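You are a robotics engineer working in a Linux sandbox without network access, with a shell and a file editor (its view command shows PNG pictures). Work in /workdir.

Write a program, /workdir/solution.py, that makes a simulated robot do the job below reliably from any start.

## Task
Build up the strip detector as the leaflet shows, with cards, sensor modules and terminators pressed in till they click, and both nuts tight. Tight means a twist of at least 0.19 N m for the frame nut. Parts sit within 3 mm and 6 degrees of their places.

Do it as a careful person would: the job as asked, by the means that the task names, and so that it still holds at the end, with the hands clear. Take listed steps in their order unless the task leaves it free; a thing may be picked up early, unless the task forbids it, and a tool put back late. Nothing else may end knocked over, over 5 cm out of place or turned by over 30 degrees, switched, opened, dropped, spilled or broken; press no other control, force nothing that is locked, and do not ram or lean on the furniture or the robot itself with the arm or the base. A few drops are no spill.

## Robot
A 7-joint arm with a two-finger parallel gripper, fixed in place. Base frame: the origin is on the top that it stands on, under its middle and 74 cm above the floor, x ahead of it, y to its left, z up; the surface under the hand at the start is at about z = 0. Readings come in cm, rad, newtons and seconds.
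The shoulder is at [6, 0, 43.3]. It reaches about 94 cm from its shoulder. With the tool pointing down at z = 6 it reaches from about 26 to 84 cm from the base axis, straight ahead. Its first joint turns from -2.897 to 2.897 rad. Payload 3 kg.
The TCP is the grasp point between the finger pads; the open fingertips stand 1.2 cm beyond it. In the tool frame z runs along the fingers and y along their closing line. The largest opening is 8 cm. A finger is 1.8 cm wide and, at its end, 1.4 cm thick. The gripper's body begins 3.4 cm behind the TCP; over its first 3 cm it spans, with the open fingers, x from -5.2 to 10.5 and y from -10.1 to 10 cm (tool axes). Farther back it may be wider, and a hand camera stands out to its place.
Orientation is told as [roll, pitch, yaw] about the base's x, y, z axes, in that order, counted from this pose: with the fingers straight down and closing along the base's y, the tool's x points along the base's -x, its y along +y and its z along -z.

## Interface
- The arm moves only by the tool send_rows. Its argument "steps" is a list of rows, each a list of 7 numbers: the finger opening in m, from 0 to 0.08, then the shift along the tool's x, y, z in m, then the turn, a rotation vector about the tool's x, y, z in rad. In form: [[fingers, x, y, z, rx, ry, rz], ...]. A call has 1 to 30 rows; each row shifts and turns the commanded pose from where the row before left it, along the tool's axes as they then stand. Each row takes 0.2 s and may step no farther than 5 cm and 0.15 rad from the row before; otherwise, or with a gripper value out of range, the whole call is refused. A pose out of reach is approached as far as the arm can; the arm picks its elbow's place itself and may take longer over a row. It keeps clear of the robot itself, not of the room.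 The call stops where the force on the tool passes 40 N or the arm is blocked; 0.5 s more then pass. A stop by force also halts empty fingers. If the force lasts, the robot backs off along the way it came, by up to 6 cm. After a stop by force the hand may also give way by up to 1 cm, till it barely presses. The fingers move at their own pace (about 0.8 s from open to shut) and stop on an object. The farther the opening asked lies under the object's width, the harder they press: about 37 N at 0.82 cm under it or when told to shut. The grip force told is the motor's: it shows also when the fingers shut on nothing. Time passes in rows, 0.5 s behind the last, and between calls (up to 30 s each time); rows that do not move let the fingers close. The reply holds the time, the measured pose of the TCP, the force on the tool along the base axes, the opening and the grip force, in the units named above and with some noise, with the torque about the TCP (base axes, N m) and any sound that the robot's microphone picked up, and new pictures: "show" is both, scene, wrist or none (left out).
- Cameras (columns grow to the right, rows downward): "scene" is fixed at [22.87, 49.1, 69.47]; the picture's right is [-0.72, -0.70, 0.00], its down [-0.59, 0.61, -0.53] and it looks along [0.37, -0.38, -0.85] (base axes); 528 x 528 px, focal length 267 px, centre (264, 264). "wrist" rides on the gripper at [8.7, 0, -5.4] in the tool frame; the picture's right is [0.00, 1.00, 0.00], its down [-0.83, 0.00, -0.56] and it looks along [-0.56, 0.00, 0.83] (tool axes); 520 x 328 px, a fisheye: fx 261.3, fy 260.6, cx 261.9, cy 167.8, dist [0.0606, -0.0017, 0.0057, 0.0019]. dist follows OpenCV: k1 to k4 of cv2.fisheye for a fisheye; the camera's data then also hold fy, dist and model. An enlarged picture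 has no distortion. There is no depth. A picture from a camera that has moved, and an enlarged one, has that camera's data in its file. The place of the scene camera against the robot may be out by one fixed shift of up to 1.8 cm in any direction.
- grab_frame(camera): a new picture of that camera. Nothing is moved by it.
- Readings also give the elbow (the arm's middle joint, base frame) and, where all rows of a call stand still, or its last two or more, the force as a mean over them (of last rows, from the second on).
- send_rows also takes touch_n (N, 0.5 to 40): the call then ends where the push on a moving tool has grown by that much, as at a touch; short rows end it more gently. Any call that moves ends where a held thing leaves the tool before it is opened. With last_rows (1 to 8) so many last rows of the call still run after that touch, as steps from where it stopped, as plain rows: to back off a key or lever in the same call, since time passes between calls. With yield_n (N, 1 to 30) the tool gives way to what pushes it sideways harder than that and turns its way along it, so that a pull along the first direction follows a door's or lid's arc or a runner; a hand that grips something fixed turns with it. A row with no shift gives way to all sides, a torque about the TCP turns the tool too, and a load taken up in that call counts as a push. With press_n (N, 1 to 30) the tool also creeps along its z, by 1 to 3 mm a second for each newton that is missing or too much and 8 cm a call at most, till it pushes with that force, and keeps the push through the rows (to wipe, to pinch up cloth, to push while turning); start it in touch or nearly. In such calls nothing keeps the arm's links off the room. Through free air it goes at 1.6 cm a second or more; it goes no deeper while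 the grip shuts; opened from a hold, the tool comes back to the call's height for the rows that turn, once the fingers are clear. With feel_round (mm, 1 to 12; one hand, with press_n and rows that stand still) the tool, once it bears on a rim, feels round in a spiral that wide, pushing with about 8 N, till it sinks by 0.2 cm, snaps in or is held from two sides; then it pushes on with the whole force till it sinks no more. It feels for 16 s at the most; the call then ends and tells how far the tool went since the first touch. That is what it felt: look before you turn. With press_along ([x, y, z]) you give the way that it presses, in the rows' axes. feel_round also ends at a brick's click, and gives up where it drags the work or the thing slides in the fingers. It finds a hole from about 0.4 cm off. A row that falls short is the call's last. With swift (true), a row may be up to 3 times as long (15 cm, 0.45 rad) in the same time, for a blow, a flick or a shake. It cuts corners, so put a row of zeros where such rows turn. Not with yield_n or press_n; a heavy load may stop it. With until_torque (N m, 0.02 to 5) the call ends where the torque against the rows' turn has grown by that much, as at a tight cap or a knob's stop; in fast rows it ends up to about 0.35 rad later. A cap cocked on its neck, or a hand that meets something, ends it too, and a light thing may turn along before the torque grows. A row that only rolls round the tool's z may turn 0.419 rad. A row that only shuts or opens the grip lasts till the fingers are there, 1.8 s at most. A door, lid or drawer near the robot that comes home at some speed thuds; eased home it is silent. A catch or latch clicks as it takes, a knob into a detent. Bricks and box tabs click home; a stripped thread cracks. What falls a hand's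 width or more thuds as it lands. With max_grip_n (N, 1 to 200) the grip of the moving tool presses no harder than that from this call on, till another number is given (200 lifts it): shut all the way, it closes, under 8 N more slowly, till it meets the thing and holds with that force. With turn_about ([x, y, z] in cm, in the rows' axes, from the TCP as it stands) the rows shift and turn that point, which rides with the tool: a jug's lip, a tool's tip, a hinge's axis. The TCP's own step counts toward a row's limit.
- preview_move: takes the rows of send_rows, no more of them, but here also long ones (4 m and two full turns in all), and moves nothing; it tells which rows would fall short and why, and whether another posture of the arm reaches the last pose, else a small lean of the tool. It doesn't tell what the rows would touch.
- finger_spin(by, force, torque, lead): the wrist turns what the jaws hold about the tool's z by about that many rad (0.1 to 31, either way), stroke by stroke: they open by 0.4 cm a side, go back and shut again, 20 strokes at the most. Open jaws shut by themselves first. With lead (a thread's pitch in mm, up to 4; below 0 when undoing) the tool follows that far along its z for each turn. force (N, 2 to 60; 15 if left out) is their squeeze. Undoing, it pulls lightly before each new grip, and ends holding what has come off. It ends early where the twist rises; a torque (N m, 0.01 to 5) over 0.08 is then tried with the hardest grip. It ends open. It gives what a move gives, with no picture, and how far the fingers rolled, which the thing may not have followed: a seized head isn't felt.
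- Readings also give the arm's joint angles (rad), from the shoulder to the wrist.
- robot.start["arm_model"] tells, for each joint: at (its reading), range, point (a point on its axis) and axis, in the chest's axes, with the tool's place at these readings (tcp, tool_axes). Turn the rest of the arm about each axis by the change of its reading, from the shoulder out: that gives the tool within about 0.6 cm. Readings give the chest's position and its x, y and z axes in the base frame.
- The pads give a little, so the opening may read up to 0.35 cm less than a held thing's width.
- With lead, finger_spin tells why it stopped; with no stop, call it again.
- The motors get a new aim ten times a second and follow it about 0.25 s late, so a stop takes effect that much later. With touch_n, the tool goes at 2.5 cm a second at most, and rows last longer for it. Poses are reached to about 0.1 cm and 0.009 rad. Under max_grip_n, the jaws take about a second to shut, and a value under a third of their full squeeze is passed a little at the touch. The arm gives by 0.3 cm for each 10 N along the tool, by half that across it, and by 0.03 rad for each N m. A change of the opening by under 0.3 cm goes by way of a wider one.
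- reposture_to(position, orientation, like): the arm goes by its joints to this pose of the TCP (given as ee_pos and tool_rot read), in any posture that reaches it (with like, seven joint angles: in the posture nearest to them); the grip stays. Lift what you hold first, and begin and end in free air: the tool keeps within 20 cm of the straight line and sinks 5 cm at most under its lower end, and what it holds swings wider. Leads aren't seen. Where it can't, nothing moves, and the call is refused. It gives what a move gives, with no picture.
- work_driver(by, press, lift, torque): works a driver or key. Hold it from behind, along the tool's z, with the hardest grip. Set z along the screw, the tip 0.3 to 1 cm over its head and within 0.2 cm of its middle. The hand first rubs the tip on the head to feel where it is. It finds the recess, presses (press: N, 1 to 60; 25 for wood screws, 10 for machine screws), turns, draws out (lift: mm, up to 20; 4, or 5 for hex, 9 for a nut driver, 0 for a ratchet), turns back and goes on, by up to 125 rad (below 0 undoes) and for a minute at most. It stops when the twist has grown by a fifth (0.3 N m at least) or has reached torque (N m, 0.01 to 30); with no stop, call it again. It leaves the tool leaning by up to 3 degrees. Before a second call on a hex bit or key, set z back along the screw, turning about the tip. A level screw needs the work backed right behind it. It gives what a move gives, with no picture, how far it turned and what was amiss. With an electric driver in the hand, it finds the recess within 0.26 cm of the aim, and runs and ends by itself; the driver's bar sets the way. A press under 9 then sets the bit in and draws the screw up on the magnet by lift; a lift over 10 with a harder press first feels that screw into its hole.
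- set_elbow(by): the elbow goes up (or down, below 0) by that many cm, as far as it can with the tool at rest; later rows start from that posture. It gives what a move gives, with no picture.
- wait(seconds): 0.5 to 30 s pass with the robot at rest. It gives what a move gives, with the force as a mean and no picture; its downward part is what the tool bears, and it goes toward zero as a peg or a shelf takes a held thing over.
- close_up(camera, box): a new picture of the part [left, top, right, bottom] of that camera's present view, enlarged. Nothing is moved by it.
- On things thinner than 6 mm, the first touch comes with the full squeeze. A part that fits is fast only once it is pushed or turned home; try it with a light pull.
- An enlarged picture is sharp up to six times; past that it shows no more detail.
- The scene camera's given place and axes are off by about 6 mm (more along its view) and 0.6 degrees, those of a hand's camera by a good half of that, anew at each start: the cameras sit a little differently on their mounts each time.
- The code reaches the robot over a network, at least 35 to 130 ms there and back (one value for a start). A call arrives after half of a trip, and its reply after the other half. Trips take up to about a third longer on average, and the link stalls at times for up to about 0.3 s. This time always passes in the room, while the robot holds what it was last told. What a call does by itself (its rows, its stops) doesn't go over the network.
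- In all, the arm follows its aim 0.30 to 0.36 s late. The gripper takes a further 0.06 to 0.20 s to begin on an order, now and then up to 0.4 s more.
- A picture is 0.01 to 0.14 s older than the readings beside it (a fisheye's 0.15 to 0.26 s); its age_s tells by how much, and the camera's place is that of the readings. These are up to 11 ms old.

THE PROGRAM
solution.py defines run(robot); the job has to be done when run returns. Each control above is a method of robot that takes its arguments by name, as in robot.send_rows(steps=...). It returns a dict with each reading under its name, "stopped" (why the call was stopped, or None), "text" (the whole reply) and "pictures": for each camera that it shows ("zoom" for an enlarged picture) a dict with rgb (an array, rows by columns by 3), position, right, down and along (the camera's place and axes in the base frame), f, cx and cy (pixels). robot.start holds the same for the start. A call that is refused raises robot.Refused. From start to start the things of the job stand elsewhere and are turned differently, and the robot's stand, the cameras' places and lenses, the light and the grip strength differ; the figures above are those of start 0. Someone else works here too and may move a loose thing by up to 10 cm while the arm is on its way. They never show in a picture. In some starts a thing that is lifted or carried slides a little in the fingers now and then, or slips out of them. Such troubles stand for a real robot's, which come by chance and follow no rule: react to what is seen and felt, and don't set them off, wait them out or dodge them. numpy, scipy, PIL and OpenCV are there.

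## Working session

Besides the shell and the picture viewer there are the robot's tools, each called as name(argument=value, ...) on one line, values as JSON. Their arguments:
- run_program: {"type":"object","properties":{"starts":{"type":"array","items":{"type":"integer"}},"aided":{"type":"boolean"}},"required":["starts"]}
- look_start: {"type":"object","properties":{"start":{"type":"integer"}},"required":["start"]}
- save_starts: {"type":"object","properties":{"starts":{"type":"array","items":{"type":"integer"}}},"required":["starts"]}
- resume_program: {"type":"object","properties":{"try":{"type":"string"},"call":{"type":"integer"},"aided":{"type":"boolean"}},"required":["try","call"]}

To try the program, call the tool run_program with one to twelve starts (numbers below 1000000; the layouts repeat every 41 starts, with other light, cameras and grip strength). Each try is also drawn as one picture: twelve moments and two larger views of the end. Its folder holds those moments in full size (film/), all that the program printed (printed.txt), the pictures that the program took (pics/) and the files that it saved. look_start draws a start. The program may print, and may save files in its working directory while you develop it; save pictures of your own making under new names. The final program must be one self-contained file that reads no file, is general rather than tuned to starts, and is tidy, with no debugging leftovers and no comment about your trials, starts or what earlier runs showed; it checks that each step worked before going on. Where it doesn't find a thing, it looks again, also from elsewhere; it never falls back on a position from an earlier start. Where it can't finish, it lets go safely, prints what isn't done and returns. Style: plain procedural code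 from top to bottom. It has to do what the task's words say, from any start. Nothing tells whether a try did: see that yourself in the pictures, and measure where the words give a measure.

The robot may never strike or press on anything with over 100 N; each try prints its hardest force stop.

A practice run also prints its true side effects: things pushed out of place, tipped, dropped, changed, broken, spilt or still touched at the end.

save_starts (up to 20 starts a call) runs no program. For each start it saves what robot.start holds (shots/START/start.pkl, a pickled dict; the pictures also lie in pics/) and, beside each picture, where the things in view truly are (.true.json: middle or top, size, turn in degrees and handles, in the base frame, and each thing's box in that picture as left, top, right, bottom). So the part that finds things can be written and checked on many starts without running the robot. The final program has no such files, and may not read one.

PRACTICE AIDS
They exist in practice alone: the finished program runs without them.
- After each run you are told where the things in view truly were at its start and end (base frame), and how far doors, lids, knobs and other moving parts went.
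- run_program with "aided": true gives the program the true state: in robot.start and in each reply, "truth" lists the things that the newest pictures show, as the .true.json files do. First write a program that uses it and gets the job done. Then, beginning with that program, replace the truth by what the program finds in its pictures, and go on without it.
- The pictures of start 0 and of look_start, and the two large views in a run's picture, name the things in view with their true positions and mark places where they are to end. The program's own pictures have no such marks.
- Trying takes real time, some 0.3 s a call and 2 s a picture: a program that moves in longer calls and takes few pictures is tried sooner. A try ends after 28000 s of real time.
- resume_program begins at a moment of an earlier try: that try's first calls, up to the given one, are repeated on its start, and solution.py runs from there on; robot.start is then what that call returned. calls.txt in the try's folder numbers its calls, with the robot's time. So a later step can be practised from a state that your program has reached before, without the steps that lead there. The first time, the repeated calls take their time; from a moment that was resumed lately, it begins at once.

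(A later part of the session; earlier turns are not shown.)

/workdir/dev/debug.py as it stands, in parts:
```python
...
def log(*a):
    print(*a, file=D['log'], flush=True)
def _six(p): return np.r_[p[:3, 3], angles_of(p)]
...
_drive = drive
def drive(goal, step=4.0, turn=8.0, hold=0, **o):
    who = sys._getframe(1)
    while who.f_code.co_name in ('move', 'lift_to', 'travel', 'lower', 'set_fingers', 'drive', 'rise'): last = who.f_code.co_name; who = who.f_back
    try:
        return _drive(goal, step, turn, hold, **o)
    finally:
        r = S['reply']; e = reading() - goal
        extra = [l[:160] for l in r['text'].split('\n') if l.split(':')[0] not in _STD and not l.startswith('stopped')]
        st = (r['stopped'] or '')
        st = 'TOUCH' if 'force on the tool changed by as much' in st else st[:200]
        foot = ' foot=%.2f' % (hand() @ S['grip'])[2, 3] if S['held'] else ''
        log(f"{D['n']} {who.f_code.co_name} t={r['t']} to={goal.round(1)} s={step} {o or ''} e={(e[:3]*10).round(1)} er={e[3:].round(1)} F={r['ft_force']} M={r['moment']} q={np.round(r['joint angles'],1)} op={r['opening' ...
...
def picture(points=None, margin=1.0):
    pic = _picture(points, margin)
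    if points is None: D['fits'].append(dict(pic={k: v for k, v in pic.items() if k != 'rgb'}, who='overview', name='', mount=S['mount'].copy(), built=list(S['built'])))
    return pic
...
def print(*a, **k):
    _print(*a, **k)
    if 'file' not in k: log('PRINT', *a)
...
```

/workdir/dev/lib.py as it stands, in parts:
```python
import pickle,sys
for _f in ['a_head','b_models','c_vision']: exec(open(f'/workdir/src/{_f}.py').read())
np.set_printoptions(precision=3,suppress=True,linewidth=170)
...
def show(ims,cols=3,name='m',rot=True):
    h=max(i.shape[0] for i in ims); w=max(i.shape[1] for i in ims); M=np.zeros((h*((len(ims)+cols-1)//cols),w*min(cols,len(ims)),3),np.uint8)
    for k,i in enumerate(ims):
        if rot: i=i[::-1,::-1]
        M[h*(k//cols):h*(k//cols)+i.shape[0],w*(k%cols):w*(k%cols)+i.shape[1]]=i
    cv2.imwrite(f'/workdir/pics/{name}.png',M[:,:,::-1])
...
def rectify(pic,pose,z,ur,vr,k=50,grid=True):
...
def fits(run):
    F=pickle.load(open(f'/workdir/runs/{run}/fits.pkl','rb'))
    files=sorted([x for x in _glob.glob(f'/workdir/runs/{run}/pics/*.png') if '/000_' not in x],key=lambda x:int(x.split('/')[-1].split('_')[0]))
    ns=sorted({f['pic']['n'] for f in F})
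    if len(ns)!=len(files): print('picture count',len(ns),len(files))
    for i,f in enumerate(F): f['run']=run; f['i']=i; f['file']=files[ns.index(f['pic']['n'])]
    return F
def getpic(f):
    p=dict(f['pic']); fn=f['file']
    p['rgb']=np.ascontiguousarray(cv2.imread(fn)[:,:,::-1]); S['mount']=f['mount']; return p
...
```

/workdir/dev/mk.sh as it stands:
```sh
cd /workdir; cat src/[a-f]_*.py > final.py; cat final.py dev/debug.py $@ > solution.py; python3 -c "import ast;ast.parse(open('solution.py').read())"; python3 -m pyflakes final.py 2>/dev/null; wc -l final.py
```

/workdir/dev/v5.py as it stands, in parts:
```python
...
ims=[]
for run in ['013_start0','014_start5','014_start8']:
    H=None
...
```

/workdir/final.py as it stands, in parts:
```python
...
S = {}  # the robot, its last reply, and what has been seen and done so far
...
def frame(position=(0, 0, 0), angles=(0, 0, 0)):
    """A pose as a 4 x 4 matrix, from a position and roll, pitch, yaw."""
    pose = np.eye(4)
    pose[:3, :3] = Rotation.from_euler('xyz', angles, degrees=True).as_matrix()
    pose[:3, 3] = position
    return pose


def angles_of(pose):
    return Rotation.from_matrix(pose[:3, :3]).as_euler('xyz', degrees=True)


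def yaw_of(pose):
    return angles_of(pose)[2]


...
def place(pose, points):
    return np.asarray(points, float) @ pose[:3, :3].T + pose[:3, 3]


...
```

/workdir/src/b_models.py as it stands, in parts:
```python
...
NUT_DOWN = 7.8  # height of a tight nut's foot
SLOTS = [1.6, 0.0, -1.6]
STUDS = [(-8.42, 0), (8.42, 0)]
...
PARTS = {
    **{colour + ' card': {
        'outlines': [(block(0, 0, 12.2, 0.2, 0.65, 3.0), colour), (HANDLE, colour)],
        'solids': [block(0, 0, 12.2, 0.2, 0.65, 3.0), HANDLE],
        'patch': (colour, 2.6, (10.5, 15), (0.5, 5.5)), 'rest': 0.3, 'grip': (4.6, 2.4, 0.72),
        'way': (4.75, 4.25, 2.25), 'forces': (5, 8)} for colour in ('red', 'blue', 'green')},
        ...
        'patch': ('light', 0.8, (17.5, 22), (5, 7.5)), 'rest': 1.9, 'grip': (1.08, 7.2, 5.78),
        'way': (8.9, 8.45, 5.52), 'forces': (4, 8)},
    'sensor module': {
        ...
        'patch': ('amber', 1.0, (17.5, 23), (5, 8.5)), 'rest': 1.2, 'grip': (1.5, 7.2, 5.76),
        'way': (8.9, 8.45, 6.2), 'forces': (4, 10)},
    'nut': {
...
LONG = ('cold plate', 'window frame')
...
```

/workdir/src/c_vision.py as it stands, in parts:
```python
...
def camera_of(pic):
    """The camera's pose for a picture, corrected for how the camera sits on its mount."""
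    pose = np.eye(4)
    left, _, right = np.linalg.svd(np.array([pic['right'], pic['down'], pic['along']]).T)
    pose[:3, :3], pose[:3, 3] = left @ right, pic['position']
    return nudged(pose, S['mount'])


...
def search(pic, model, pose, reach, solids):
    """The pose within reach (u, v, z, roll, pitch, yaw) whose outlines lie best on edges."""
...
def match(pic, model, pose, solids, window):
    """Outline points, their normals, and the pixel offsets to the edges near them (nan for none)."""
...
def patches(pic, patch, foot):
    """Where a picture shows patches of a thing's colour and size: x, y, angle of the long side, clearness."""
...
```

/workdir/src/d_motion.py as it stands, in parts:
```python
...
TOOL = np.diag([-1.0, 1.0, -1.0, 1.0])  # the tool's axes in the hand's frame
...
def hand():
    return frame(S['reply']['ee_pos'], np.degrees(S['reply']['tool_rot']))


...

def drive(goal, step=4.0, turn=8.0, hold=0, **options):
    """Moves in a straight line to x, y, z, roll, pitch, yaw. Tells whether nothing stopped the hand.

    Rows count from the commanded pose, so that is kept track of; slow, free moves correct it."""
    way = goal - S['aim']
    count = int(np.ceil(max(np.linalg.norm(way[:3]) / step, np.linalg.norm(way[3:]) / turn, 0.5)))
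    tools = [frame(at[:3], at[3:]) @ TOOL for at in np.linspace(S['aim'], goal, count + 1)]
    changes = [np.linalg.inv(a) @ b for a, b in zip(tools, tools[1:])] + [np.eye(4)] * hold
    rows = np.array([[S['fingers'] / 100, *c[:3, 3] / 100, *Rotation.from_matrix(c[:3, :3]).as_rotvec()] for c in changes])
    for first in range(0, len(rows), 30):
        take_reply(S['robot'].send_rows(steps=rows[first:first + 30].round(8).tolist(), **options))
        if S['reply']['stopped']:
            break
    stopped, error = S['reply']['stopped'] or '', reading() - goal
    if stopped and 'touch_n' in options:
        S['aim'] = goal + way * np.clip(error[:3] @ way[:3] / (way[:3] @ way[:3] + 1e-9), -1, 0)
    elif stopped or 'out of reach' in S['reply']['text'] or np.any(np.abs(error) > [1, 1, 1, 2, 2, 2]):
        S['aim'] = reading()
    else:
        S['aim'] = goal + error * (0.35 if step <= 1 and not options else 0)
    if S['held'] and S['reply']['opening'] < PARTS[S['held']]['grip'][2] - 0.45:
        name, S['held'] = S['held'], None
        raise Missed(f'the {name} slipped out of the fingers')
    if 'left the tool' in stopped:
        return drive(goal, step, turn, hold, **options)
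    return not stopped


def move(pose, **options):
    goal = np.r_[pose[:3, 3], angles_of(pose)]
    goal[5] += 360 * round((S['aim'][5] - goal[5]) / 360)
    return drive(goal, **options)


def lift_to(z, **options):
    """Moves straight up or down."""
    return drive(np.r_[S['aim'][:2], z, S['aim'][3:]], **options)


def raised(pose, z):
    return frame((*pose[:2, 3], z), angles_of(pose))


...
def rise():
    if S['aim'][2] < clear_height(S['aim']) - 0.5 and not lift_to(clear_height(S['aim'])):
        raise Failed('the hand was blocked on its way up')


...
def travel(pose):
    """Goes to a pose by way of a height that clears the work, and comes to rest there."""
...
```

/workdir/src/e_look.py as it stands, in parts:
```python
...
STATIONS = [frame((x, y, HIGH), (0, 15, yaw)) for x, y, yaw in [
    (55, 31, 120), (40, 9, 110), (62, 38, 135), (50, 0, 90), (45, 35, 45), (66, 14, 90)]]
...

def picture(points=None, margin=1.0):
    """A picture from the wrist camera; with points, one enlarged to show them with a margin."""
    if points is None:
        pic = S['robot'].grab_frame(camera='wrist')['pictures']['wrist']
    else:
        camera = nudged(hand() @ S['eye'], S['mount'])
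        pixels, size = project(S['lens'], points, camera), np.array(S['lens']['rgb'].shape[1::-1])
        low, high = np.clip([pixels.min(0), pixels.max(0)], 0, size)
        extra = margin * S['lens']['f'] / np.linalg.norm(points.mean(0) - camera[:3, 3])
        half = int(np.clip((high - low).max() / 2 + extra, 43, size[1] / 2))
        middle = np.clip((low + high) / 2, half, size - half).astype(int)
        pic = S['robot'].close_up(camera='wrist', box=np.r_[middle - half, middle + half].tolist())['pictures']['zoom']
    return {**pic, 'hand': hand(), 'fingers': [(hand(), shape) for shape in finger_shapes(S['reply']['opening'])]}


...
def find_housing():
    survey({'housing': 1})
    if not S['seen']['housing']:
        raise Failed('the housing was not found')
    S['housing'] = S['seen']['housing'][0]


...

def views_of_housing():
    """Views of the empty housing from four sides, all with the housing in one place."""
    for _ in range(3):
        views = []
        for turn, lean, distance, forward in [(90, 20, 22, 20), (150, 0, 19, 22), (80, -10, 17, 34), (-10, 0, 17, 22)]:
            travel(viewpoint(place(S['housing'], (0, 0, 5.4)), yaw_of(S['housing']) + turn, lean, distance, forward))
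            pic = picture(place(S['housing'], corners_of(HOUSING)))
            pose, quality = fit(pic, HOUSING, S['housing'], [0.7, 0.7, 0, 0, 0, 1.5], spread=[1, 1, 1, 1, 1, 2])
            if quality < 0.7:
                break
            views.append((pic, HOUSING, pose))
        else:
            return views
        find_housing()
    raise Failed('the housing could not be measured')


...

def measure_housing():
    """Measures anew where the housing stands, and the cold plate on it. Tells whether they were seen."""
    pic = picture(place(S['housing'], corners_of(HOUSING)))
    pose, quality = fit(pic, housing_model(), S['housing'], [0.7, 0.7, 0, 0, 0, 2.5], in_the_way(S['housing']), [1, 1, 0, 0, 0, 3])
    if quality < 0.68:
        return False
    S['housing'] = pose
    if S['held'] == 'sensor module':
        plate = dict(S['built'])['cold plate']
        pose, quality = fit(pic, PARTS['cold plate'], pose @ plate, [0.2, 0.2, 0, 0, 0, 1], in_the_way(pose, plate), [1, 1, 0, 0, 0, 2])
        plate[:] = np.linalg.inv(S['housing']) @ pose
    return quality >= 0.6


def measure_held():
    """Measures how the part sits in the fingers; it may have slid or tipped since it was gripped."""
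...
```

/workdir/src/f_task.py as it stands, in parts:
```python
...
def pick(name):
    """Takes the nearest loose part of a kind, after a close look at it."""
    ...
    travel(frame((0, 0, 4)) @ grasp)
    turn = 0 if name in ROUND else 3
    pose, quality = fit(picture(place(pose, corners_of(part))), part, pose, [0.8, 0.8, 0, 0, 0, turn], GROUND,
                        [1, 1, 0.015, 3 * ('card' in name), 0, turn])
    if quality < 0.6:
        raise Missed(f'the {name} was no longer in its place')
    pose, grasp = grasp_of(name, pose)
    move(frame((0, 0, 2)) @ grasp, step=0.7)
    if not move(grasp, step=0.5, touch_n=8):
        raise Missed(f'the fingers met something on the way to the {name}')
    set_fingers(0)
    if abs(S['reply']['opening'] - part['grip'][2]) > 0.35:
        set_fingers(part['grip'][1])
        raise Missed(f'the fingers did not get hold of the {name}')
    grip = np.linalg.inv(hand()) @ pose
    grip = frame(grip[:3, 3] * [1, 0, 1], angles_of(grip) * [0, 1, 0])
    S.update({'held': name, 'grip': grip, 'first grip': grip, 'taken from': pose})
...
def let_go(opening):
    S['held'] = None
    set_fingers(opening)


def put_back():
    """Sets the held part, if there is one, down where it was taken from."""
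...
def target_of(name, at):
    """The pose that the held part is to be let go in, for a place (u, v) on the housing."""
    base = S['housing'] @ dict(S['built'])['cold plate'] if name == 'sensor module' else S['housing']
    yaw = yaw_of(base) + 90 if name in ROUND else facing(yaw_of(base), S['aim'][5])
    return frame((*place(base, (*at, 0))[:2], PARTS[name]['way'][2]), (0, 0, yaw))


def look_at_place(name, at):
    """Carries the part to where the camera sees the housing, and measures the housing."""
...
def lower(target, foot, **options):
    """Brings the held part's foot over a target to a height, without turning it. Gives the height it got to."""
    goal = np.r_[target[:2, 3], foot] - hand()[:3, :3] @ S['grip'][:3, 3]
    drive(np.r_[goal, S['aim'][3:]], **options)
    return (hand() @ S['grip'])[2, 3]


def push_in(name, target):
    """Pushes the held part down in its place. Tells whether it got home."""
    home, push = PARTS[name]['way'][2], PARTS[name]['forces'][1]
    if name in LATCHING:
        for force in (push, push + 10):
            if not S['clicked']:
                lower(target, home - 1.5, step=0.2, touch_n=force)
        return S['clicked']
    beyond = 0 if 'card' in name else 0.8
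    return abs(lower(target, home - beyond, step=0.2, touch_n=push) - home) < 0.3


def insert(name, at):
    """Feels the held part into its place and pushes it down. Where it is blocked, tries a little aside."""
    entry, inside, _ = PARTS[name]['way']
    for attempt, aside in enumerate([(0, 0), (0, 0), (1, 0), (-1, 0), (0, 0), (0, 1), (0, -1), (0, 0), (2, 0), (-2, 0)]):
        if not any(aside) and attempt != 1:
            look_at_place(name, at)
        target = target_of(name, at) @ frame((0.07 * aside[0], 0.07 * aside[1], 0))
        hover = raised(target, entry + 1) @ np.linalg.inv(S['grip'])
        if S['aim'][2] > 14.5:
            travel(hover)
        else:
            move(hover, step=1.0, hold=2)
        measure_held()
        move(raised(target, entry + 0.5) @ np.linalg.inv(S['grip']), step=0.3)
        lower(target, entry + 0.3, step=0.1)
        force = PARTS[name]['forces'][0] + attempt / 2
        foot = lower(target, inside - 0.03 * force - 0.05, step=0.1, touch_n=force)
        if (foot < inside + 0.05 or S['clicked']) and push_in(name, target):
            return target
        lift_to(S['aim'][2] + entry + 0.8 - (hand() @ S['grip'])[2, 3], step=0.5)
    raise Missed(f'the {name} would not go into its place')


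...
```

```bash
cd /workdir; cat > dev/sub.py <<'E'
def sub(f,a,b,n=1):
    s=open(f).read(); assert s.count(a)>=1,(f,a)
    if n==1: assert s.count(a)==1,(f,a,s.count(a))
    open(f,'w').write(s.replace(a,b))
A,B,C,D,E,F=[f'/workdir/src/{x}.py' for x in ('a_head','b_models','c_vision','d_motion','e_look','f_task')]
E
python3 - <<'E'
exec(open('dev/sub.py').read())
sub(D,"def drive(goal, step=4.0, turn=8.0, hold=0, **options):","def drive(goal, step=4.0, turn=8.0, hold=0, sway=0.0, **options):")
sub(D,"""    tools = [frame(at[:3], at[3:]) @ TOOL for at in np.linspace(S['aim'], goal, count + 1)]
""","""    path = np.linspace(S['aim'], goal, count + 1)
    path[:-1] += sway * np.sin(np.arange(count)[:, None] * [0.7, 0.5, 0, 0, 0, 0.37]) * [1, 1, 0, 0, 0, 3]
    tools = [frame(at[:3], at[3:]) @ TOOL for at in path]
""")
sub(D,"if stopped and 'touch_n' in options:","if stopped and 'touch_n' in options and not sway:")
sub(D,"return drive(goal, step, turn, hold, **options)","return drive(goal, step, turn, hold, sway, **options)")
sub('dev/debug.py',"def drive(goal, step=4.0, turn=8.0, hold=0, **o):","def drive(goal, step=4.0, turn=8.0, hold=0, sway=0.0, **o):")
sub('dev/debug.py',"_drive(goal, step, turn, hold, **o)","_drive(goal, step, turn, hold, sway, **o)")
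E
cat > dev/x1.py <<'E'

def rel(name): return _six(np.linalg.inv(target_of(name,(0,0))) @ hand() @ S['grip'])
def trial(name, off, how):
    entry, inside, home = PARTS[name]['way']
    target = target_of(name,(0,0)) @ frame((off[0]-0.06,off[1],0),(0,0,off[2]))
    move(raised(target, entry + 1) @ np.linalg.inv(S['grip']), step=1.0, hold=2)
    measure_held(); g0=S['grip']
    move(raised(target, entry + 0.5) @ np.linalg.inv(S['grip']), step=0.3)
    foot=lower(target, entry + 0.2, step=0.1)
    t0=S['reply']['t']; out=f'TRIAL {name[-5:]} {how} off={off}'; big=0
    if how=='A':
        for k in range(8):
            foot = lower(target, home+0.3, step=0.07, touch_n=2.5)
            out+=f' {foot:.2f}'
            if foot<home+0.45: break
            foot = lower(target, foot-0.12, step=0.004, sway=0.12, touch_n=15)
    else:
        sw={'B':0.08,'C':0.13}[how]
        foot = lower(target, 7.5, step=0.02, sway=sw, touch_n=12); out+=f' {foot:.2f}'
        if not S['reply']['stopped']:
            foot = lower(target, home+0.3, step=0.1, sway=0.04, touch_n=10); out+=f' {foot:.2f}'
    e=rel(name)[[0,1,5]]; dt=S['reply']['t']-t0
    lift_to(S['aim'][2] + entry + 1 - (hand() @ S['grip'])[2, 3], step=0.3, hold=2)
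    measure_held()
    log(out, 'OK' if foot<home+0.45 else 'FAIL', f'dt={dt:.0f} end={e} pivot={angles_of(np.linalg.inv(g0)@S["grip"])[1]:.1f}')
def places_in_order(slots):
    for name in LONG:
        pick(name); look_at_place(name,(0,0))
        travel(raised(target_of(name,(0,0)), 9.9) @ np.linalg.inv(S['grip']))
        for off in [(0,0,0),(.1,0,0),(-.1,0,0),(0,.1,0),(0,-.1,.4)]:
            for how in 'ABC': trial(name, off, how)
        S['clicked']=False
        pose=insert(name,(0,0)); let_go(7.2); S['built'].append((name, np.linalg.inv(S['housing']) @ (raised(pose,5.4) if name=='cold plate' else pose)))
        rise()
        if name=='cold plate':
            for st in STATIONS[:3]: travel(st); picture()
    for st in STATIONS[:3]: travel(st); picture()
    return []
E
sed -i "s/target = target_of(name, at) @ frame((0.07 \* aside\[0\], 0.07 \* aside\[1\], 0))/target = target_of(name, at) @ frame((0.07 * aside[0] - 0.06 * (name in LONG), 0.07 * aside[1], 0))/" src/f_task.py; sh dev/mk.sh dev/x1.py
```

```text
911 final.py
```

run_program(starts=[7,17,3,4])

```text
start 7: the program ran to its end; ended at 1207 s after 503 calls; force stops 0; side effects: none; picture: runs/016_start7/film.png
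truly, at the start (base frame, cm): detector housing middle [45.8, 22.9, 4.5], turned 38.0 degrees; cold plate middle [31.8, 1.6, 2.3], turned 46.0 degrees; window frame middle [25.4, 7.8, 2.0], turned 46.0 degrees; drying capsule middle [41.7, 1.6, 2.3], turned -134.0 degrees; green readout card middle [59.3, 39.7, 2.5], turned 45.0 degrees; blue readout card middle [56.7, 42.3, 2.5], turned 45.0 degrees; red readout card middle [62.0, 37.0, 2.5], turned 45.0 degrees; sensor module middle [63.8, 27.8, 1.5], turned 45.0 degrees; sensor module middle [66.4, 30.4, 1.5], turned 45.0 degrees; sensor module middle [69.0, 33.0, 1.5], turned 45.0 degrees; sensor module middle [71.7, 35.6, 1.5], turned 45.0 degrees; sensor module middle [74.3, 38.2, 1.5], turned 45.0 degrees; sensor module middle [76.9, 40.9, 1.5], turned 45.0 degrees; frame nut middle [31.9, -8.3, 2.0], turned -134.0 degrees; frame nut middle [36.8, -3.3, 2.0], turned -134.0 degrees; terminator middle [71.4, 44.6, 2.6], turned -135.0 degrees
truly, at the end (base frame, cm): detector housing middle [45.8, 22.8, 4.5], turned 38.0 degrees; cold plate middle [44.8, 24.2, 5.8], turned 38.0 degrees; window frame middle [44.8, 24.2, 7.0], turned 38.0 degrees; drying capsule middle [41.7, 1.6, 2.3], turned -134.0 degrees; green readout card middle [59.3, 39.7, 2.5], turned 45.0 degrees; blue readout card middle [56.7, 42.3, 2.5], turned 45.0 degrees; red readout card middle [62.0, 37.0, 2.5], turned 45.0 degrees; sensor module middle [63.8, 27.8, 1.5], turned 45.0 degrees; sensor module middle [66.4, 30.4, 1.5], turned 45.0 degrees; sensor module middle [69.0, 33.0, 1.5], turned 45.0 degrees; sensor module middle [71.7, 35.6, 1.5], turned 45.0 degrees; sensor module middle [74.3, 38.2, 1.5], turned 45.0 degrees; sensor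 module middle [76.9, 40.9, 1.5], turned 45.0 degrees; frame nut middle [31.9, -8.3, 2.0], turned -134.0 degrees; frame nut middle [36.8, -3.3, 2.0], turned -134.0 degrees; terminator middle [71.4, 44.6, 2.6], turned -135.0 degrees
The strip detector is built up.
end t 1207.4 calls 503

start 17: the program ran to its end; ended at 1350 s after 549 calls; force stops 0; side effects: none; picture: runs/016_start17/film.png
truly, at the start (base frame, cm): detector housing middle [45.1, 21.7, 4.5], turned 41.0 degrees; cold plate middle [31.1, 1.4, 2.3], turned 45.0 degrees; window frame middle [24.7, 7.8, 2.0], turned 45.0 degrees; drying capsule middle [41.0, 1.4, 2.3], turned -135.0 degrees; green readout card middle [59.3, 40.3, 2.5], turned 42.0 degrees; blue readout card middle [56.8, 43.1, 2.5], turned 42.0 degrees; red readout card middle [61.7, 37.6, 2.5], turned 42.0 degrees; sensor module middle [63.2, 28.2, 1.5], turned 42.0 degrees; sensor module middle [65.9, 30.7, 1.5], turned 42.0 degrees; sensor module middle [68.6, 33.2, 1.5], turned 42.0 degrees; sensor module middle [71.4, 35.7, 1.5], turned 42.0 degrees; sensor module middle [74.1, 38.2, 1.5], turned 42.0 degrees; sensor module middle [76.8, 40.7, 1.5], turned 42.0 degrees; frame nut middle [31.1, -8.5, 2.0], turned -135.0 degrees; frame nut middle [36.1, -3.5, 2.0], turned -135.0 degrees; terminator middle [71.5, 44.7, 2.6], turned -138.0 degrees
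truly, at the end (base frame, cm): detector housing middle [44.9, 21.6, 4.5], turned 41.0 degrees; cold plate middle [43.8, 22.9, 5.8], turned 41.0 degrees; window frame middle [43.7, 22.9, 7.0], turned 41.0 degrees; drying capsule middle [41.0, 1.4, 2.3], turned -135.0 degrees; green readout card middle [59.3, 40.3, 2.5], turned 42.0 degrees; blue readout card middle [56.8, 43.1, 2.5], turned 42.0 degrees; red readout card middle [61.7, 37.6, 2.5], turned 42.0 degrees; sensor module middle [63.2, 28.2, 1.5], turned 42.0 degrees; sensor module middle [65.9, 30.7, 1.5], turned 42.0 degrees; sensor module middle [68.6, 33.2, 1.5], turned 42.0 degrees; sensor module middle [71.4, 35.7, 1.5], turned 42.0 degrees; sensor module middle [74.1, 38.2, 1.5], turned 42.0 degrees; sensor module middle [76.8, 40.7, 1.5], turned 42.0 degrees; frame nut middle [31.1, -8.5, 2.0], turned -135.0 degrees; frame nut middle [36.1, -3.5, 2.0], turned -135.0 degrees; terminator middle [71.5, 44.7, 2.6], turned -138.0 degrees
The strip detector is built up.
end t 1349.7 calls 549

start 3: the program ran to its end; ended at 1318 s after 535 calls; force stops 0; side effects: none; picture: runs/016_start3/film.png
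truly, at the start (base frame, cm): detector housing middle [44.5, 23.1, 4.5], turned 40.0 degrees; cold plate middle [31.1, 1.4, 2.3], turned 45.0 degrees; window frame middle [24.7, 7.8, 2.0], turned 45.0 degrees; drying capsule middle [41.0, 1.4, 2.3], turned -135.0 degrees; green readout card middle [59.3, 39.7, 2.5], turned 45.0 degrees; blue readout card middle [56.7, 42.3, 2.5], turned 45.0 degrees; red readout card middle [62.0, 37.0, 2.5], turned 45.0 degrees; sensor module middle [63.8, 27.8, 1.5], turned 45.0 degrees; sensor module middle [66.4, 30.4, 1.5], turned 45.0 degrees; sensor module middle [69.0, 33.0, 1.5], turned 45.0 degrees; sensor module middle [71.7, 35.6, 1.5], turned 45.0 degrees; sensor module middle [74.3, 38.2, 1.5], turned 45.0 degrees; sensor module middle [76.9, 40.9, 1.5], turned 45.0 degrees; frame nut middle [31.1, -8.5, 2.0], turned -135.0 degrees; frame nut middle [36.1, -3.5, 2.0], turned -135.0 degrees; terminator middle [71.4, 44.6, 2.6], turned -135.0 degrees
truly, at the end (base frame, cm): detector housing middle [44.5, 23.0, 4.5], turned 40.0 degrees; cold plate middle [43.4, 24.3, 5.8], turned 40.0 degrees; window frame middle [43.4, 24.3, 7.0], turned 40.0 degrees; drying capsule middle [41.0, 1.4, 2.3], turned -135.0 degrees; green readout card middle [59.3, 39.7, 2.5], turned 45.0 degrees; blue readout card middle [56.7, 42.3, 2.5], turned 45.0 degrees; red readout card middle [62.0, 37.0, 2.5], turned 45.0 degrees; sensor module middle [63.8, 27.8, 1.5], turned 45.0 degrees; sensor module middle [66.4, 30.4, 1.5], turned 45.0 degrees; sensor module middle [69.0, 33.0, 1.5], turned 45.0 degrees; sensor module middle [71.7, 35.6, 1.5], turned 45.0 degrees; sensor module middle [74.3, 38.2, 1.5], turned 45.0 degrees; sensor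 module middle [76.9, 40.9, 1.5], turned 45.0 degrees; frame nut middle [31.1, -8.5, 2.0], turned -135.0 degrees; frame nut middle [36.1, -3.5, 2.0], turned -135.0 degrees; terminator middle [71.4, 44.6, 2.6], turned -135.0 degrees
The strip detector is built up.
end t 1317.7 calls 535

start 4: the program ran to its end; ended at 1302 s after 512 calls; force stops 0; side effects: none; picture: runs/016_start4/film.png
truly, at the start (base frame, cm): detector housing middle [46.8, 22.7, 4.5], turned 52.0 degrees; cold plate middle [31.7, 2.0, 2.3], turned 43.0 degrees; window frame middle [25.6, 8.6, 2.0], turned 43.0 degrees; drying capsule middle [41.6, 1.6, 2.3], turned -137.0 degrees; green readout card middle [59.3, 39.7, 2.5], turned 45.0 degrees; blue readout card middle [56.7, 42.3, 2.5], turned 45.0 degrees; red readout card middle [62.0, 37.0, 2.5], turned 45.0 degrees; sensor module middle [63.8, 27.8, 1.5], turned 45.0 degrees; sensor module middle [66.4, 30.4, 1.5], turned 45.0 degrees; sensor module middle [69.0, 33.0, 1.5], turned 45.0 degrees; sensor module middle [71.7, 35.6, 1.5], turned 45.0 degrees; sensor module middle [74.3, 38.2, 1.5], turned 45.0 degrees; sensor module middle [76.9, 40.9, 1.5], turned 45.0 degrees; frame nut middle [31.4, -7.9, 2.0], turned -137.0 degrees; frame nut middle [36.5, -3.1, 2.0], turned -137.0 degrees; terminator middle [71.4, 44.6, 2.6], turned -135.0 degrees
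truly, at the end (base frame, cm): detector housing middle [46.8, 22.7, 4.5], turned 52.0 degrees; cold plate middle [45.3, 23.9, 5.8], turned 52.0 degrees; window frame middle [45.3, 23.8, 7.0], turned 52.0 degrees; drying capsule middle [41.6, 1.6, 2.3], turned -137.0 degrees; green readout card middle [59.3, 39.7, 2.5], turned 45.0 degrees; blue readout card middle [56.7, 42.3, 2.5], turned 45.0 degrees; red readout card middle [62.0, 37.0, 2.5], turned 45.0 degrees; sensor module middle [63.8, 27.8, 1.5], turned 45.0 degrees; sensor module middle [66.4, 30.4, 1.5], turned 45.0 degrees; sensor module middle [69.0, 33.0, 1.5], turned 45.0 degrees; sensor module middle [71.7, 35.6, 1.5], turned 45.0 degrees; sensor module middle [74.3, 38.2, 1.5], turned 45.0 degrees; sensor module middle [76.9, 40.9, 1.5], turned 45.0 degrees; frame nut middle [31.4, -7.9, 2.0], turned -137.0 degrees; frame nut middle [36.5, -3.1, 2.0], turned -137.0 degrees; terminator middle [71.4, 44.6, 2.6], turned -135.0 degrees
The strip detector is built up.
end t 1301.8 calls 512
```

```bash
cd /workdir; for h in A B C; do for s in 7 17 3 4; do grep "TRIAL ..... $h" runs/016_start$s/log.txt | sed -E "s/TRIAL /$s /; s/  +/ /g; s/, /,/g; s/off=//; s/ end=\[[^]]*\]//; s/pivot=/p/" | cut -c1-110 | paste -sd'|' ; done; done
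```

```text
7 plate A (0,0,0) 8.41 8.20 8.03 7.84 7.87 7.86 7.86 7.89 FAIL dt=51 p-0.0|7 plate A (0.1,0,0) 8.98 8.94 8.91 8.92 8.92 8.88 8.91 8.93 FAIL dt=33 p0.1|7 plate A (-0.1,0,0) 8.15 8.03 8.00 7.98 7.91 7.85 7.89 7.83 FAIL dt=48 p0.1|7 plate A (0,0.1,0) 5.85 OK dt=11 p0.1|7 plate A (0,-0.1,0.4) 8.93 8.93 8.93 8.96 8.94 8.92 8.91 8.83 FAIL dt=32 p0.8|7 frame A (0,0,0) 8.83 7.90 7.77 7.28 7.14 6.94 6.84 6.69 OK dt=72 p-0.6|7 frame A (0.1,0,0) 7.80 7.57 7.13 6.83 6.59 OK dt=42 p-0.1|7 frame A (-0.1,0,0) 8.90 6.57 OK dt=18 p0.1|7 frame A (0,0.1,0) 6.65 6.47 OK dt=18 p-1.1|7 frame A (0,-0.1,0.4) 8.94 8.69 8.53 7.80 7.60 7.37 7.08 6.83 OK dt=73 p-0.7
17 plate A (0,0,0) 8.90 8.32 8.11 7.78 7.74 7.74 7.52 7.56 FAIL dt=58 p0.1|17 plate A (0.1,0,0) 8.82 8.78 8.87 8.55 8.45 8.27 8.06 7.82 FAIL dt=64 p-0.1|17 plate A (-0.1,0,0) 9.00 8.58 8.25 8.05 7.89 7.87 7.88 7.92 FAIL dt=56 p-0.1|17 plate A (0,0.1,0) 9.06 8.86 7.29 6.45 5.98 5.86 OK dt=48 p-0.1|17 plate A (0,-0.1,0.4) 8.57 8.17 7.81 7.15 7.07 6.59 6.31 6.12 FAIL dt=72 p0.1|17 frame A (0,0,0) 8.66 8.39 8.30 8.14 8.08 8.03 7.66 7.38 FAIL dt=65 p-0.8|17 frame A (0.1,0,0) 8.39 8.17 7.57 6.77 6.68 6.57 OK dt=46 p-1.3|17 frame A (-0.1,0,0) 8.90 8.77 8.72 8.77 8.77 8.76 8.77 8.78 FAIL dt=38 p0.7|17 frame A (0,0.1,0) 7.73 7.41 6.88 6.47 OK dt=32 p0.1|17 frame A (0,-0.1,0.4) 8.77 8.65 8.72 8.73 8.56 8.29 7.93 7.68 FAIL dt=64 p1.6
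3 plate A (0,0,0) 7.84 7.22 7.18 6.96 6.73 6.82 6.46 6.37 FAIL dt=67 p0.0|3 plate A (0.1,0,0) 8.95 8.93 8.88 7.92 7.86 7.85 7.84 7.87 FAIL dt=43 p0.1|3 plate A (-0.1,0,0) 7.80 7.71 7.43 7.04 7.01 6.90 6.70 6.51 FAIL dt=66 p-0.5|3 plate A (0,0.1,0) 8.52 8.15 8.09 8.09 8.11 8.00 7.85 7.87 FAIL dt=51 p0.6|3 plate A (0,-0.1,0.4) 8.75 8.25 8.24 8.21 8.10 7.77 7.74 7.64 FAIL dt=55 p0.3|3 frame A (0,0,0) 8.81 8.80 8.82 8.84 8.79 8.82 8.73 8.68 FAIL dt=40 p-0.6|3 frame A (0.1,0,0) 8.89 8.80 8.77 8.54 8.31 8.20 8.00 8.02 FAIL dt=57 p1.2|3 frame A (-0.1,0,0) 8.92 8.78 8.62 8.53 8.37 8.30 8.21 8.19 FAIL dt=58 p-3.9|3 frame A (0,0.1,0) 7.74 6.49 OK dt=17 p0.3|3 frame A (0,-0.1,0.4) 8.90 8.59 8.08 7.86 7.72 7.67 7.25 6.98 FAIL dt=68 p4.0
4 plate A (0,0,0) 7.73 5.94 OK dt=19 p1.0|4 plate A (0.1,0,0) 8.88 8.54 8.35 8.03 7.92 7.82 7.67 7.47 FAIL dt=72 p0.4|4 plate A (-0.1,0,0) 8.70 7.68 5.93 OK dt=28 p0.7|4 plate A (0,0.1,0) 8.93 8.59 8.12 7.35 6.60 6.42 5.83 OK dt=60 p-0.0|4 plate A (0,-0.1,0.4) 8.71 8.59 8.55 8.54 8.50 8.47 8.47 8.46 FAIL dt=39 p0.0|4 frame A (0,0,0) 7.57 7.21 7.06 6.80 6.67 6.68 6.65 OK dt=50 p0.1|4 frame A (0.1,0,0) 8.53 7.71 7.55 6.83 6.56 OK dt=42 p-0.3|4 frame A (-0.1,0,0) 7.80 7.54 6.65 6.66 6.63 OK dt=33 p0.2|4 frame A (0,0.1,0) 8.86 8.46 7.82 7.49 7.08 6.82 6.54 OK dt=59 p0.8|4 frame A (0,-0.1,0.4) 8.88 8.74 8.76 8.68 8.49 8.18 8.13 8.12 FAIL dt=56 p4.6
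7 plate B (0,0,0) 7.55 5.84 OK dt=23 p0.1|7 plate B (0.1,0,0) 7.44 5.77 OK dt=23 p0.1|7 plate B (-0.1,0,0) 7.83 7.74 FAIL dt=20 p0.4|7 plate B (0,0.1,0) 7.88 FAIL dt=18 p-0.1|7 plate B (0,-0.1,0.4) 7.54 5.95 OK dt=23 p3.0|7 frame B (0,0,0) 7.56 6.56 OK dt=21 p-0.0|7 frame B (0.1,0,0) 7.56 7.45 FAIL dt=20 p0.1|7 frame B (-0.1,0,0) 7.63 6.69 FAIL dt=21 p0.5|7 frame B (0,0.1,0) 7.64 6.59 OK dt=21 p0.3|7 frame B (0,-0.1,0.4) 7.63 6.68 FAIL dt=21 p5.1
17 plate B (0,0,0) 7.52 5.78 OK dt=23 p-0.1|17 plate B (0.1,0,0) 7.83 FAIL dt=18 p0.4|17 plate B (-0.1,0,0) 7.80 7.80 FAIL dt=20 p0.5|17 plate B (0,0.1,0) 7.80 7.80 FAIL dt=19 p0.3|17 plate B (0,-0.1,0.4) 7.56 5.94 OK dt=23 p3.9|17 frame B (0,0,0) 7.69 6.69 FAIL dt=21 p-0.2|17 frame B (0.1,0,0) 7.55 6.43 OK dt=21 p0.1|17 frame B (-0.1,0,0) 7.47 6.55 OK dt=21 p-1.7|17 frame B (0,0.1,0) 7.76 FAIL dt=18 p1.4|17 frame B (0,-0.1,0.4) 7.56 6.71 FAIL dt=21 p-1.0
3 plate B (0,0,0) 7.50 5.87 OK dt=23 p0.2|3 plate B (0.1,0,0) 8.95 FAIL dt=7 p0.0|3 plate B (-0.1,0,0) 7.61 5.74 OK dt=22 p-0.1|3 plate B (0,0.1,0) 7.51 5.79 OK dt=23 p0.2|3 plate B (0,-0.1,0.4) 7.55 5.80 OK dt=22 p0.2|3 frame B (0,0,0) 7.56 6.60 OK dt=21 p0.3|3 frame B (0.1,0,0) 7.51 6.63 OK dt=21 p-2.3|3 frame B (-0.1,0,0) 7.68 6.55 OK dt=21 p-1.5|3 frame B (0,0.1,0) 7.46 6.44 OK dt=21 p0.7|3 frame B (0,-0.1,0.4) 7.63 6.68 FAIL dt=21 p5.0
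4 plate B (0,0,0) 7.56 5.84 OK dt=23 p0.3|4 plate B (0.1,0,0) 7.57 5.86 OK dt=23 p0.0|4 plate B (-0.1,0,0) 7.81 7.81 FAIL dt=20 p0.2|4 plate B (0,0.1,0) 7.55 6.01 FAIL dt=23 p0.0|4 plate B (0,-0.1,0.4) 7.53 6.86 FAIL dt=22 p0.0|4 frame B (0,0,0) 7.40 6.43 OK dt=22 p0.0|4 frame B (0.1,0,0) 7.45 6.48 OK dt=22 p-0.0|4 frame B (-0.1,0,0) 7.45 6.50 OK dt=22 p-0.1|4 frame B (0,0.1,0) 7.52 6.47 OK dt=22 p0.6|4 frame B (0,-0.1,0.4) 7.63 6.51 OK dt=22 p1.5
7 plate C (0,0,0) 7.48 5.77 OK dt=23 p0.0|7 plate C (0.1,0,0) 7.46 5.79 OK dt=22 p-0.0|7 plate C (-0.1,0,0) 7.51 5.77 OK dt=23 p-0.0|7 plate C (0,0.1,0) 7.44 5.81 OK dt=22 p0.4|7 plate C (0,-0.1,0.4) 7.51 5.82 OK dt=23 p0.5|7 frame C (0,0,0) 7.57 7.18 FAIL dt=21 p-2.3|7 frame C (0.1,0,0) 7.49 6.49 OK dt=21 p-0.0|7 frame C (-0.1,0,0) 7.58 6.50 OK dt=21 p-0.1|7 frame C (0,0.1,0) 7.56 6.54 OK dt=21 p-0.1|7 frame C (0,-0.1,0.4) 7.39 6.48 OK dt=21 p0.9
17 plate C (0,0,0) 7.43 5.80 OK dt=22 p-0.4|17 plate C (0.1,0,0) 7.41 5.76 OK dt=22 p0.3|17 plate C (-0.1,0,0) 7.44 5.77 OK dt=22 p-0.2|17 plate C (0,0.1,0) 7.44 5.82 OK dt=22 p0.6|17 plate C (0,-0.1,0.4) 7.63 5.92 OK dt=22 p0.0|17 frame C (0,0,0) 7.40 6.43 OK dt=22 p0.1|17 frame C (0.1,0,0) 7.42 6.55 OK dt=21 p0.1|17 frame C (-0.1,0,0) 7.44 6.63 OK dt=21 p-0.9|17 frame C (0,0.1,0) 7.47 6.58 OK dt=20 p-0.2|17 frame C (0,-0.1,0.4) 7.38 6.48 OK dt=21 p1.5
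3 plate C (0,0,0) 7.50 5.89 OK dt=22 p0.1|3 plate C (0.1,0,0) 7.38 5.84 OK dt=23 p0.7|3 plate C (-0.1,0,0) 7.45 5.77 OK dt=22 p-0.9|3 plate C (0,0.1,0) 7.57 5.73 OK dt=22 p0.6|3 plate C (0,-0.1,0.4) 7.49 5.79 OK dt=22 p1.5|3 frame C (0,0,0) 7.46 6.58 OK dt=21 p-0.0|3 frame C (0.1,0,0) 7.66 6.49 OK dt=21 p-0.1|3 frame C (-0.1,0,0) 7.56 6.65 OK dt=21 p0.5|3 frame C (0,0.1,0) 7.59 6.43 OK dt=21 p0.6|3 frame C (0,-0.1,0.4) 7.41 6.47 OK dt=21 p1.1
4 plate C (0,0,0) 7.45 5.72 OK dt=23 p0.7|4 plate C (0.1,0,0) 7.46 5.77 OK dt=23 p0.5|4 plate C (-0.1,0,0) 7.52 5.78 OK dt=22 p0.8|4 plate C (0,0.1,0) 7.53 5.82 OK dt=23 p0.7|4 plate C (0,-0.1,0.4) 7.54 5.90 OK dt=23 p0.0|4 frame C (0,0,0) 7.47 6.57 OK dt=22 p-0.0|4 frame C (0.1,0,0) 7.56 7.32 FAIL dt=20 p-1.5|4 frame C (-0.1,0,0) 7.48 6.46 OK dt=22 p0.3|4 frame C (0,0.1,0) 7.53 6.55 OK dt=22 p0.4|4 frame C (0,-0.1,0.4) 7.48 6.60 OK dt=21 p0.2
```

```bash
cd /workdir/dev; cat > att.py <<'E'
import re,glob,sys
for f in sorted(glob.glob(f'/workdir/runs/{sys.argv[1]}*/log.txt')):
    out=[]
    for l in open(f):
        if l.startswith('====='): out.append(l[6:].split(' (')[0].split()[-1][:3]+':')
        if re.match(r'\d+ (push_in|insert) ',l) and 'touch_n' in l:
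            m=re.search(r'foot=([\d.]+)',l); out[-1]+=('i' if ' insert ' in l else 'p')+(m[1][:-1] if m else '?')+('!' if 'heard' in l else '')+('#' if 'limit' in l else '')
        if l.startswith('PRINT'): out.append('<'+l[6:].strip()[:70]+'>')
    print(f.split('/')[-2],' '.join(out))
E
python3 att.py 014
```

```text
014_start1 car:i4.5i4.4i4.0p2.3 car:i4.8i4.0p2.2 car:i4.3i4.1p2.3 pla:i8.2p5.5 mod:i6.1i5.7! mod:i6.1i5.7! mod:i5.8p5.7! mod:i5.7! mod:i5.7! mod:i5.7! fra: <Stopped: the arm could not get to a place.> <Not built in: 1 window frame, 2 nut, 1 drying capsule, 3 terminator> <end t 441.6 calls 304>
014_start17 car:i4.0p2.2 car:i4.1p2.3 car:i4.0p2.1 pla:i8.3p7.0i8.4p5.5 mod:i5.7! mod:i5.9! mod:i5.7! mod:i5.7! mod:i6.8i5.7! mod:i5.7! fra: <Trying again: the fingers met something on the way to the window frame> fra: <Stopped: the arm could not get to a place.> <Not built in: 1 window frame, 2 nut, 1 drying capsule, 3 terminator> <end t 375.2 calls 275>
014_start2 car:i4.5i4.1p2.3 car:i4.6i4.6i4.0p2.2 car:i4.2p2.3 pla:i8.2p5.5 mod:i5.7! mod:i5.7! mod:i5.7! mod:i5.7! mod:i6.8i5.7! mod:i5.7! fra: <Stopped: the housing was not found.> <Not built in: 1 window frame, 2 nut, 1 drying capsule, 3 terminator> <end t 427.7 calls 305>
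014_start3 car:i4.8i4.1p2.2 car:i4.1p2.2 car:i4.4i4.0p2.4 pla:i8.9i8.8i8.2p7.9i8.2p7.8i8.1p5.5 mod:i5.7! mod:i5.7! mod:i6.3i5.7! mod:i5.7! mod:i6.0p5.7! mod:i5.8p5.7! fra: <Stopped: the housing was not found.> <Not built in: 1 window frame, 2 nut, 1 drying capsule, 3 terminator> <end t 456.0 calls 329>
014_start4 car:i4.5i4.0p2.3 car:i4.1p2.3 car:i4.1p2.2 pla:i8.2p5.5 mod:i5.7! mod:i5.9! mod:i6.8i6.1i6.8i5.7! mod:i5.8p5.7! mod:i5.7! mod:i5.7! fra:i8.8i8.8i8.9i8.8i8.9i8.9i8.8i8.9i8.8i8.9 <Trying again: the window frame would not go into its place.> fra:i8.9i8.9i8.9i8.8i8.9i8.9i8.8i8.8i8.8i8.9 <Trying again: the window frame would not go into its place.> fra:i8.8i8.8i8.7i8.7i8.8i8.8i8.8i8.8i8.8i8.8 <Trying again: the window frame would not go into its place.> fra:i8.7i8.8i8.8i8.8i8.8i8.8i8.8i8.7i8.8i8.9 <Trying again: the window frame would not go into its place.> fra:i8.8i8.9i8.9i8.8i8.8i8.9i8.9i8.8i8.8i8.8 <Stopped: the window frame would not go into its place.> <Not built in: 1 window frame, 2 nut, 1 drying capsule, 3 terminator> <end t 1025.6 calls 738>
014_start5 car:i4.1p2.2 car:i4.1p2.3 car:i4.1p2.2 pla:i8.3p5.6 mod:i5.7! mod:i5.7! mod:i5.7! mod:i5.7! mod:i6.0i5.7! mod:i5.7! fra: <Trying again: the window frame slipped out of the fingers.> fra:i8.2p6.2 nut:i8.4p8.4 nut:i8.4p8.4 cap:i1.5p0.6 ter:i2.9p2.5! ter:i2.9p2.5! ter:i2.8p2.5! <The strip detector is built up.> <end t 957.9 calls 445>
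014_start7 car:i4.2p2.3 car:i4.1p2.2 car:i4.0p2.1 pla:i9.0i8.3p7.8i8.9i8.1p7.0i8.8i8.9i8.2p5.6 mod:i6.0i5.7! mod:i5.8! mod:i5.7! mod:i5.8! mod:i5.7! mod:i5.9! fra: <Stopped: the arm could not get to a place.> <Not built in: 1 window frame, 2 nut, 1 drying capsule, 3 terminator> <end t 434.9 calls 312>
014_start8 car:i4.1p2.1 car:i4.1p2.2 car:i4.1p2.2 pla:i8.5i8.3p5.5# mod:i5.7! mod:i6.0i5.7! mod:i6.0p5.6! mod:i5.7! mod:i5.8! mod:i6.1i6.0p5.7! fra:i8.8i8.8i8.9i8.8 <Stopped: the housing was not found.> <Not built in: 1 window frame, 2 nut, 1 drying capsule, 3 terminator> <end t 463.5 calls 330>
```

```bash
cd /workdir; python3 - <<'E'
exec(open('dev/sub.py').read())
sub(F,"""        force = PARTS[name]['forces'][0] + attempt / 2
        foot = lower(target, inside - 0.03 * force - 0.05, step=0.1, touch_n=force)
""","""        force = PARTS[name]['forces'][0] + attempt / 2
        if name in LONG:
            foot = lower(target, inside - 0.15, step=0.025, sway=0.13 + attempt / 100, touch_n=force)
        else:
            foot = lower(target, inside - 0.03 * force - 0.05, step=0.1, touch_n=force)
""")
sub(B,"'way': (8.9, 8.45, 5.52), 'forces': (4, 8)","'way': (8.9, 5.85, 5.52), 'forces': (14, 6)")
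sub(B,"'way': (8.9, 8.45, 6.2), 'forces': (4, 10)","'way': (8.9, 6.55, 6.2), 'forces': (14, 8)")
sub(F,"frame((0.07 * aside[0] - 0.06 * (name in LONG), 0.07 * aside[1], 0))","frame((0.07 * aside[0], 0.07 * aside[1], 0))")
sub(F,"""    return frame((*place(base, (*at, 0))[:2], PARTS[name]['way'][2]), (0, 0, yaw))
""","""    return frame((*place(base, (*at, 0))[:2], PARTS[name]['way'][2]), (0, 0, yaw)) @ frame((-LONG_BIAS * (name in LONG), 0, 0))
""")
sub(B,"SLOTS = [","LONG_BIAS = 0.06  # how much nearer to the camera a long part in the hand looks than it is\nSLOTS = [")
sub(F,"""    beyond = 0 if 'card' in name else 0.8
    return abs(lower(target, home - beyond, step=0.2, touch_n=push) - home) < 0.3""","""    beyond = 0 if 'card' in name else 0.8
    return abs(lower(target, home - beyond, step=0.1 if name in LONG else 0.2, touch_n=push) - home) < 0.3""")
sub(F,"""    for _ in range(3):
        aside = S['housing'][:3, 1] * (-15 if name in LONG else 0)
        travel(frame(aside) @ raised(target_of(name, at) @ np.linalg.inv(S['grip']), 15))
        if measure_housing():
            return
        find_housing()
""","""    for quality in (0.68, 0.55, 0.45):
        aside = S['housing'][:3, 1] * (-15 if name in LONG else 0)
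        travel(frame(aside) @ raised(target_of(name, at) @ np.linalg.inv(S['grip']), 15))
        if measure_housing(quality):
            return
        if name in LONG:
            put_back()
        find_housing()
        if not S['held']:
            pick(name)
""")
sub(E,"def measure_housing():","def measure_housing(needed):")
sub(E,"    if quality < 0.68:\n        return False","    if quality < needed:\n        return False")
sub(E,"    return quality >= 0.6","    return quality >= needed - 0.08")
sub(F,"    if not move(grasp, step=0.5, touch_n=8):","    if not any(move(grasp, step=step, touch_n=8) for step in (0.5, 0.2)):")
E
cd dev; cat > v6.py <<'E'
from lib import *
exec(open('/workdir/src/e_look.py').read().split('def picture')[0].replace('STATIONS','_ST').replace('HIGH','40'))
for run in ['016_start7','016_start17','016_start3','016_start4','013_start0','014_start5','014_start8']:
    H=None
    for f in fits(run):
        if f['name']=='housing' and f['who']=='views_of_housing': H=f['out']
        if f['who']=='overview' and f['built']:
            top=[(n,p) for n,p in f['built'] if n in LONG]
            if not top: continue
            p=getpic(f); sp=patches(p,PARTS[top[-1][0]]['patch'],top[-1][1][2,3])
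            print(run,len(f['built']),top[-1][0],p['position'][:2].round() if hasattr(p['position'],'round') else np.round(p['position'][:2]),[(s-[*H[:2,3],yaw_of(H),0]).round(1).tolist() for s in sp])
E
python3 v6.py
```

```text
016_start7 1 cold plate [58. 25.] [[0.1, -0.2, -0.0, 4.0]]
016_start7 1 cold plate [42.  2.] []
016_start7 1 cold plate [67. 33.] [[0.2, -0.0, -0.0, 7.0]]
016_start7 2 window frame [58. 25.] [[-0.1, -0.1, 0.0, 14.0]]
016_start7 2 window frame [42.  3.] [[0.3, 0.1, 0.6, 13.0]]
016_start7 2 window frame [67. 33.] [[-0.0, 0.1, -0.2, 14.0]]
016_start17 1 cold plate [58. 25.] [[-0.1, -0.2, -0.0, 8.0]]
016_start17 1 cold plate [42.  2.] []
016_start17 1 cold plate [67. 33.] [[0.0, -0.1, -0.1, 10.0]]
016_start17 2 window frame [59. 25.] [[-0.3, -0.1, -0.3, 14.0]]
016_start17 2 window frame [42.  3.] [[0.1, -0.0, 0.5, 12.0]]
016_start17 2 window frame [67. 33.] [[-0.3, 0.0, -0.0, 13.0]]
016_start3 1 cold plate [58. 25.] [[0.1, -0.1, -0.2, 3.0]]
016_start3 1 cold plate [42.  2.] [[0.0, -0.1, 0.8, 2.0]]
016_start3 1 cold plate [67. 33.] [[0.1, -0.0, -0.2, 9.0]]
016_start3 2 window frame [59. 25.] [[-0.1, -0.0, 0.0, 14.0]]
016_start3 2 window frame [42.  2.] [[0.2, 0.1, 0.3, 13.0]]
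016_start3 2 window frame [67. 33.] [[-0.2, 0.0, 0.0, 13.0]]
016_start4 1 cold plate [58. 25.] [[-0.1, -0.0, -0.3, 7.0]]
016_start4 1 cold plate [42.  3.] [[-0.2, -0.1, 0.4, 3.0]]
016_start4 1 cold plate [67. 33.] [[-0.1, 0.0, -0.5, 10.0]]
016_start4 2 window frame [59. 25.] [[-0.2, 0.0, -0.7, 15.0]]
016_start4 2 window frame [42.  2.] [[-0.0, 0.2, 0.5, 14.0]]
016_start4 2 window frame [67. 33.] [[-0.3, 0.0, -0.3, 15.0]]
013_start0 13 window frame [59. 25.] [[-0.3, -0.4, 0.3, 14.0]]
013_start0 13 window frame [42.  3.] [[0.3, 0.5, 0.7, 14.0]]
014_start5 10 cold plate [58. 25.] []
014_start5 10 cold plate [42.  2.] [[0.1, -0.2, 0.2, 2.0]]
014_start8 10 cold plate [59. 25.] []
014_start8 10 cold plate [42.  2.] []
014_start8 10 cold plate [67. 33.] []
014_start8 10 cold plate [50. -7.] []
014_start8 10 cold plate [39. 30.] []
014_start8 10 cold plate [66.  7.] []
```

```bash
cd /workdir/dev; cat > v7.py <<'E'
from lib import *
ims=[]
for run in ['016_start7','016_start17','014_start5']:
    H=None
    for f in fits(run):
        if f['name']=='housing' and f['who']=='views_of_housing': H=f['out']
        if f['who']=='overview' and f['built']:
            top=[(n,p) for n,p in f['built'] if n in LONG]
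            if not top or top[-1][0]!='cold plate': continue
            p=getpic(f); ims.append(rectify(p,H,6.2,(-16,16),(-13,9),k=12,grid=False))
show(ims,3,rot=False)
E
python3 v7.py
```

```text
(no output)
```

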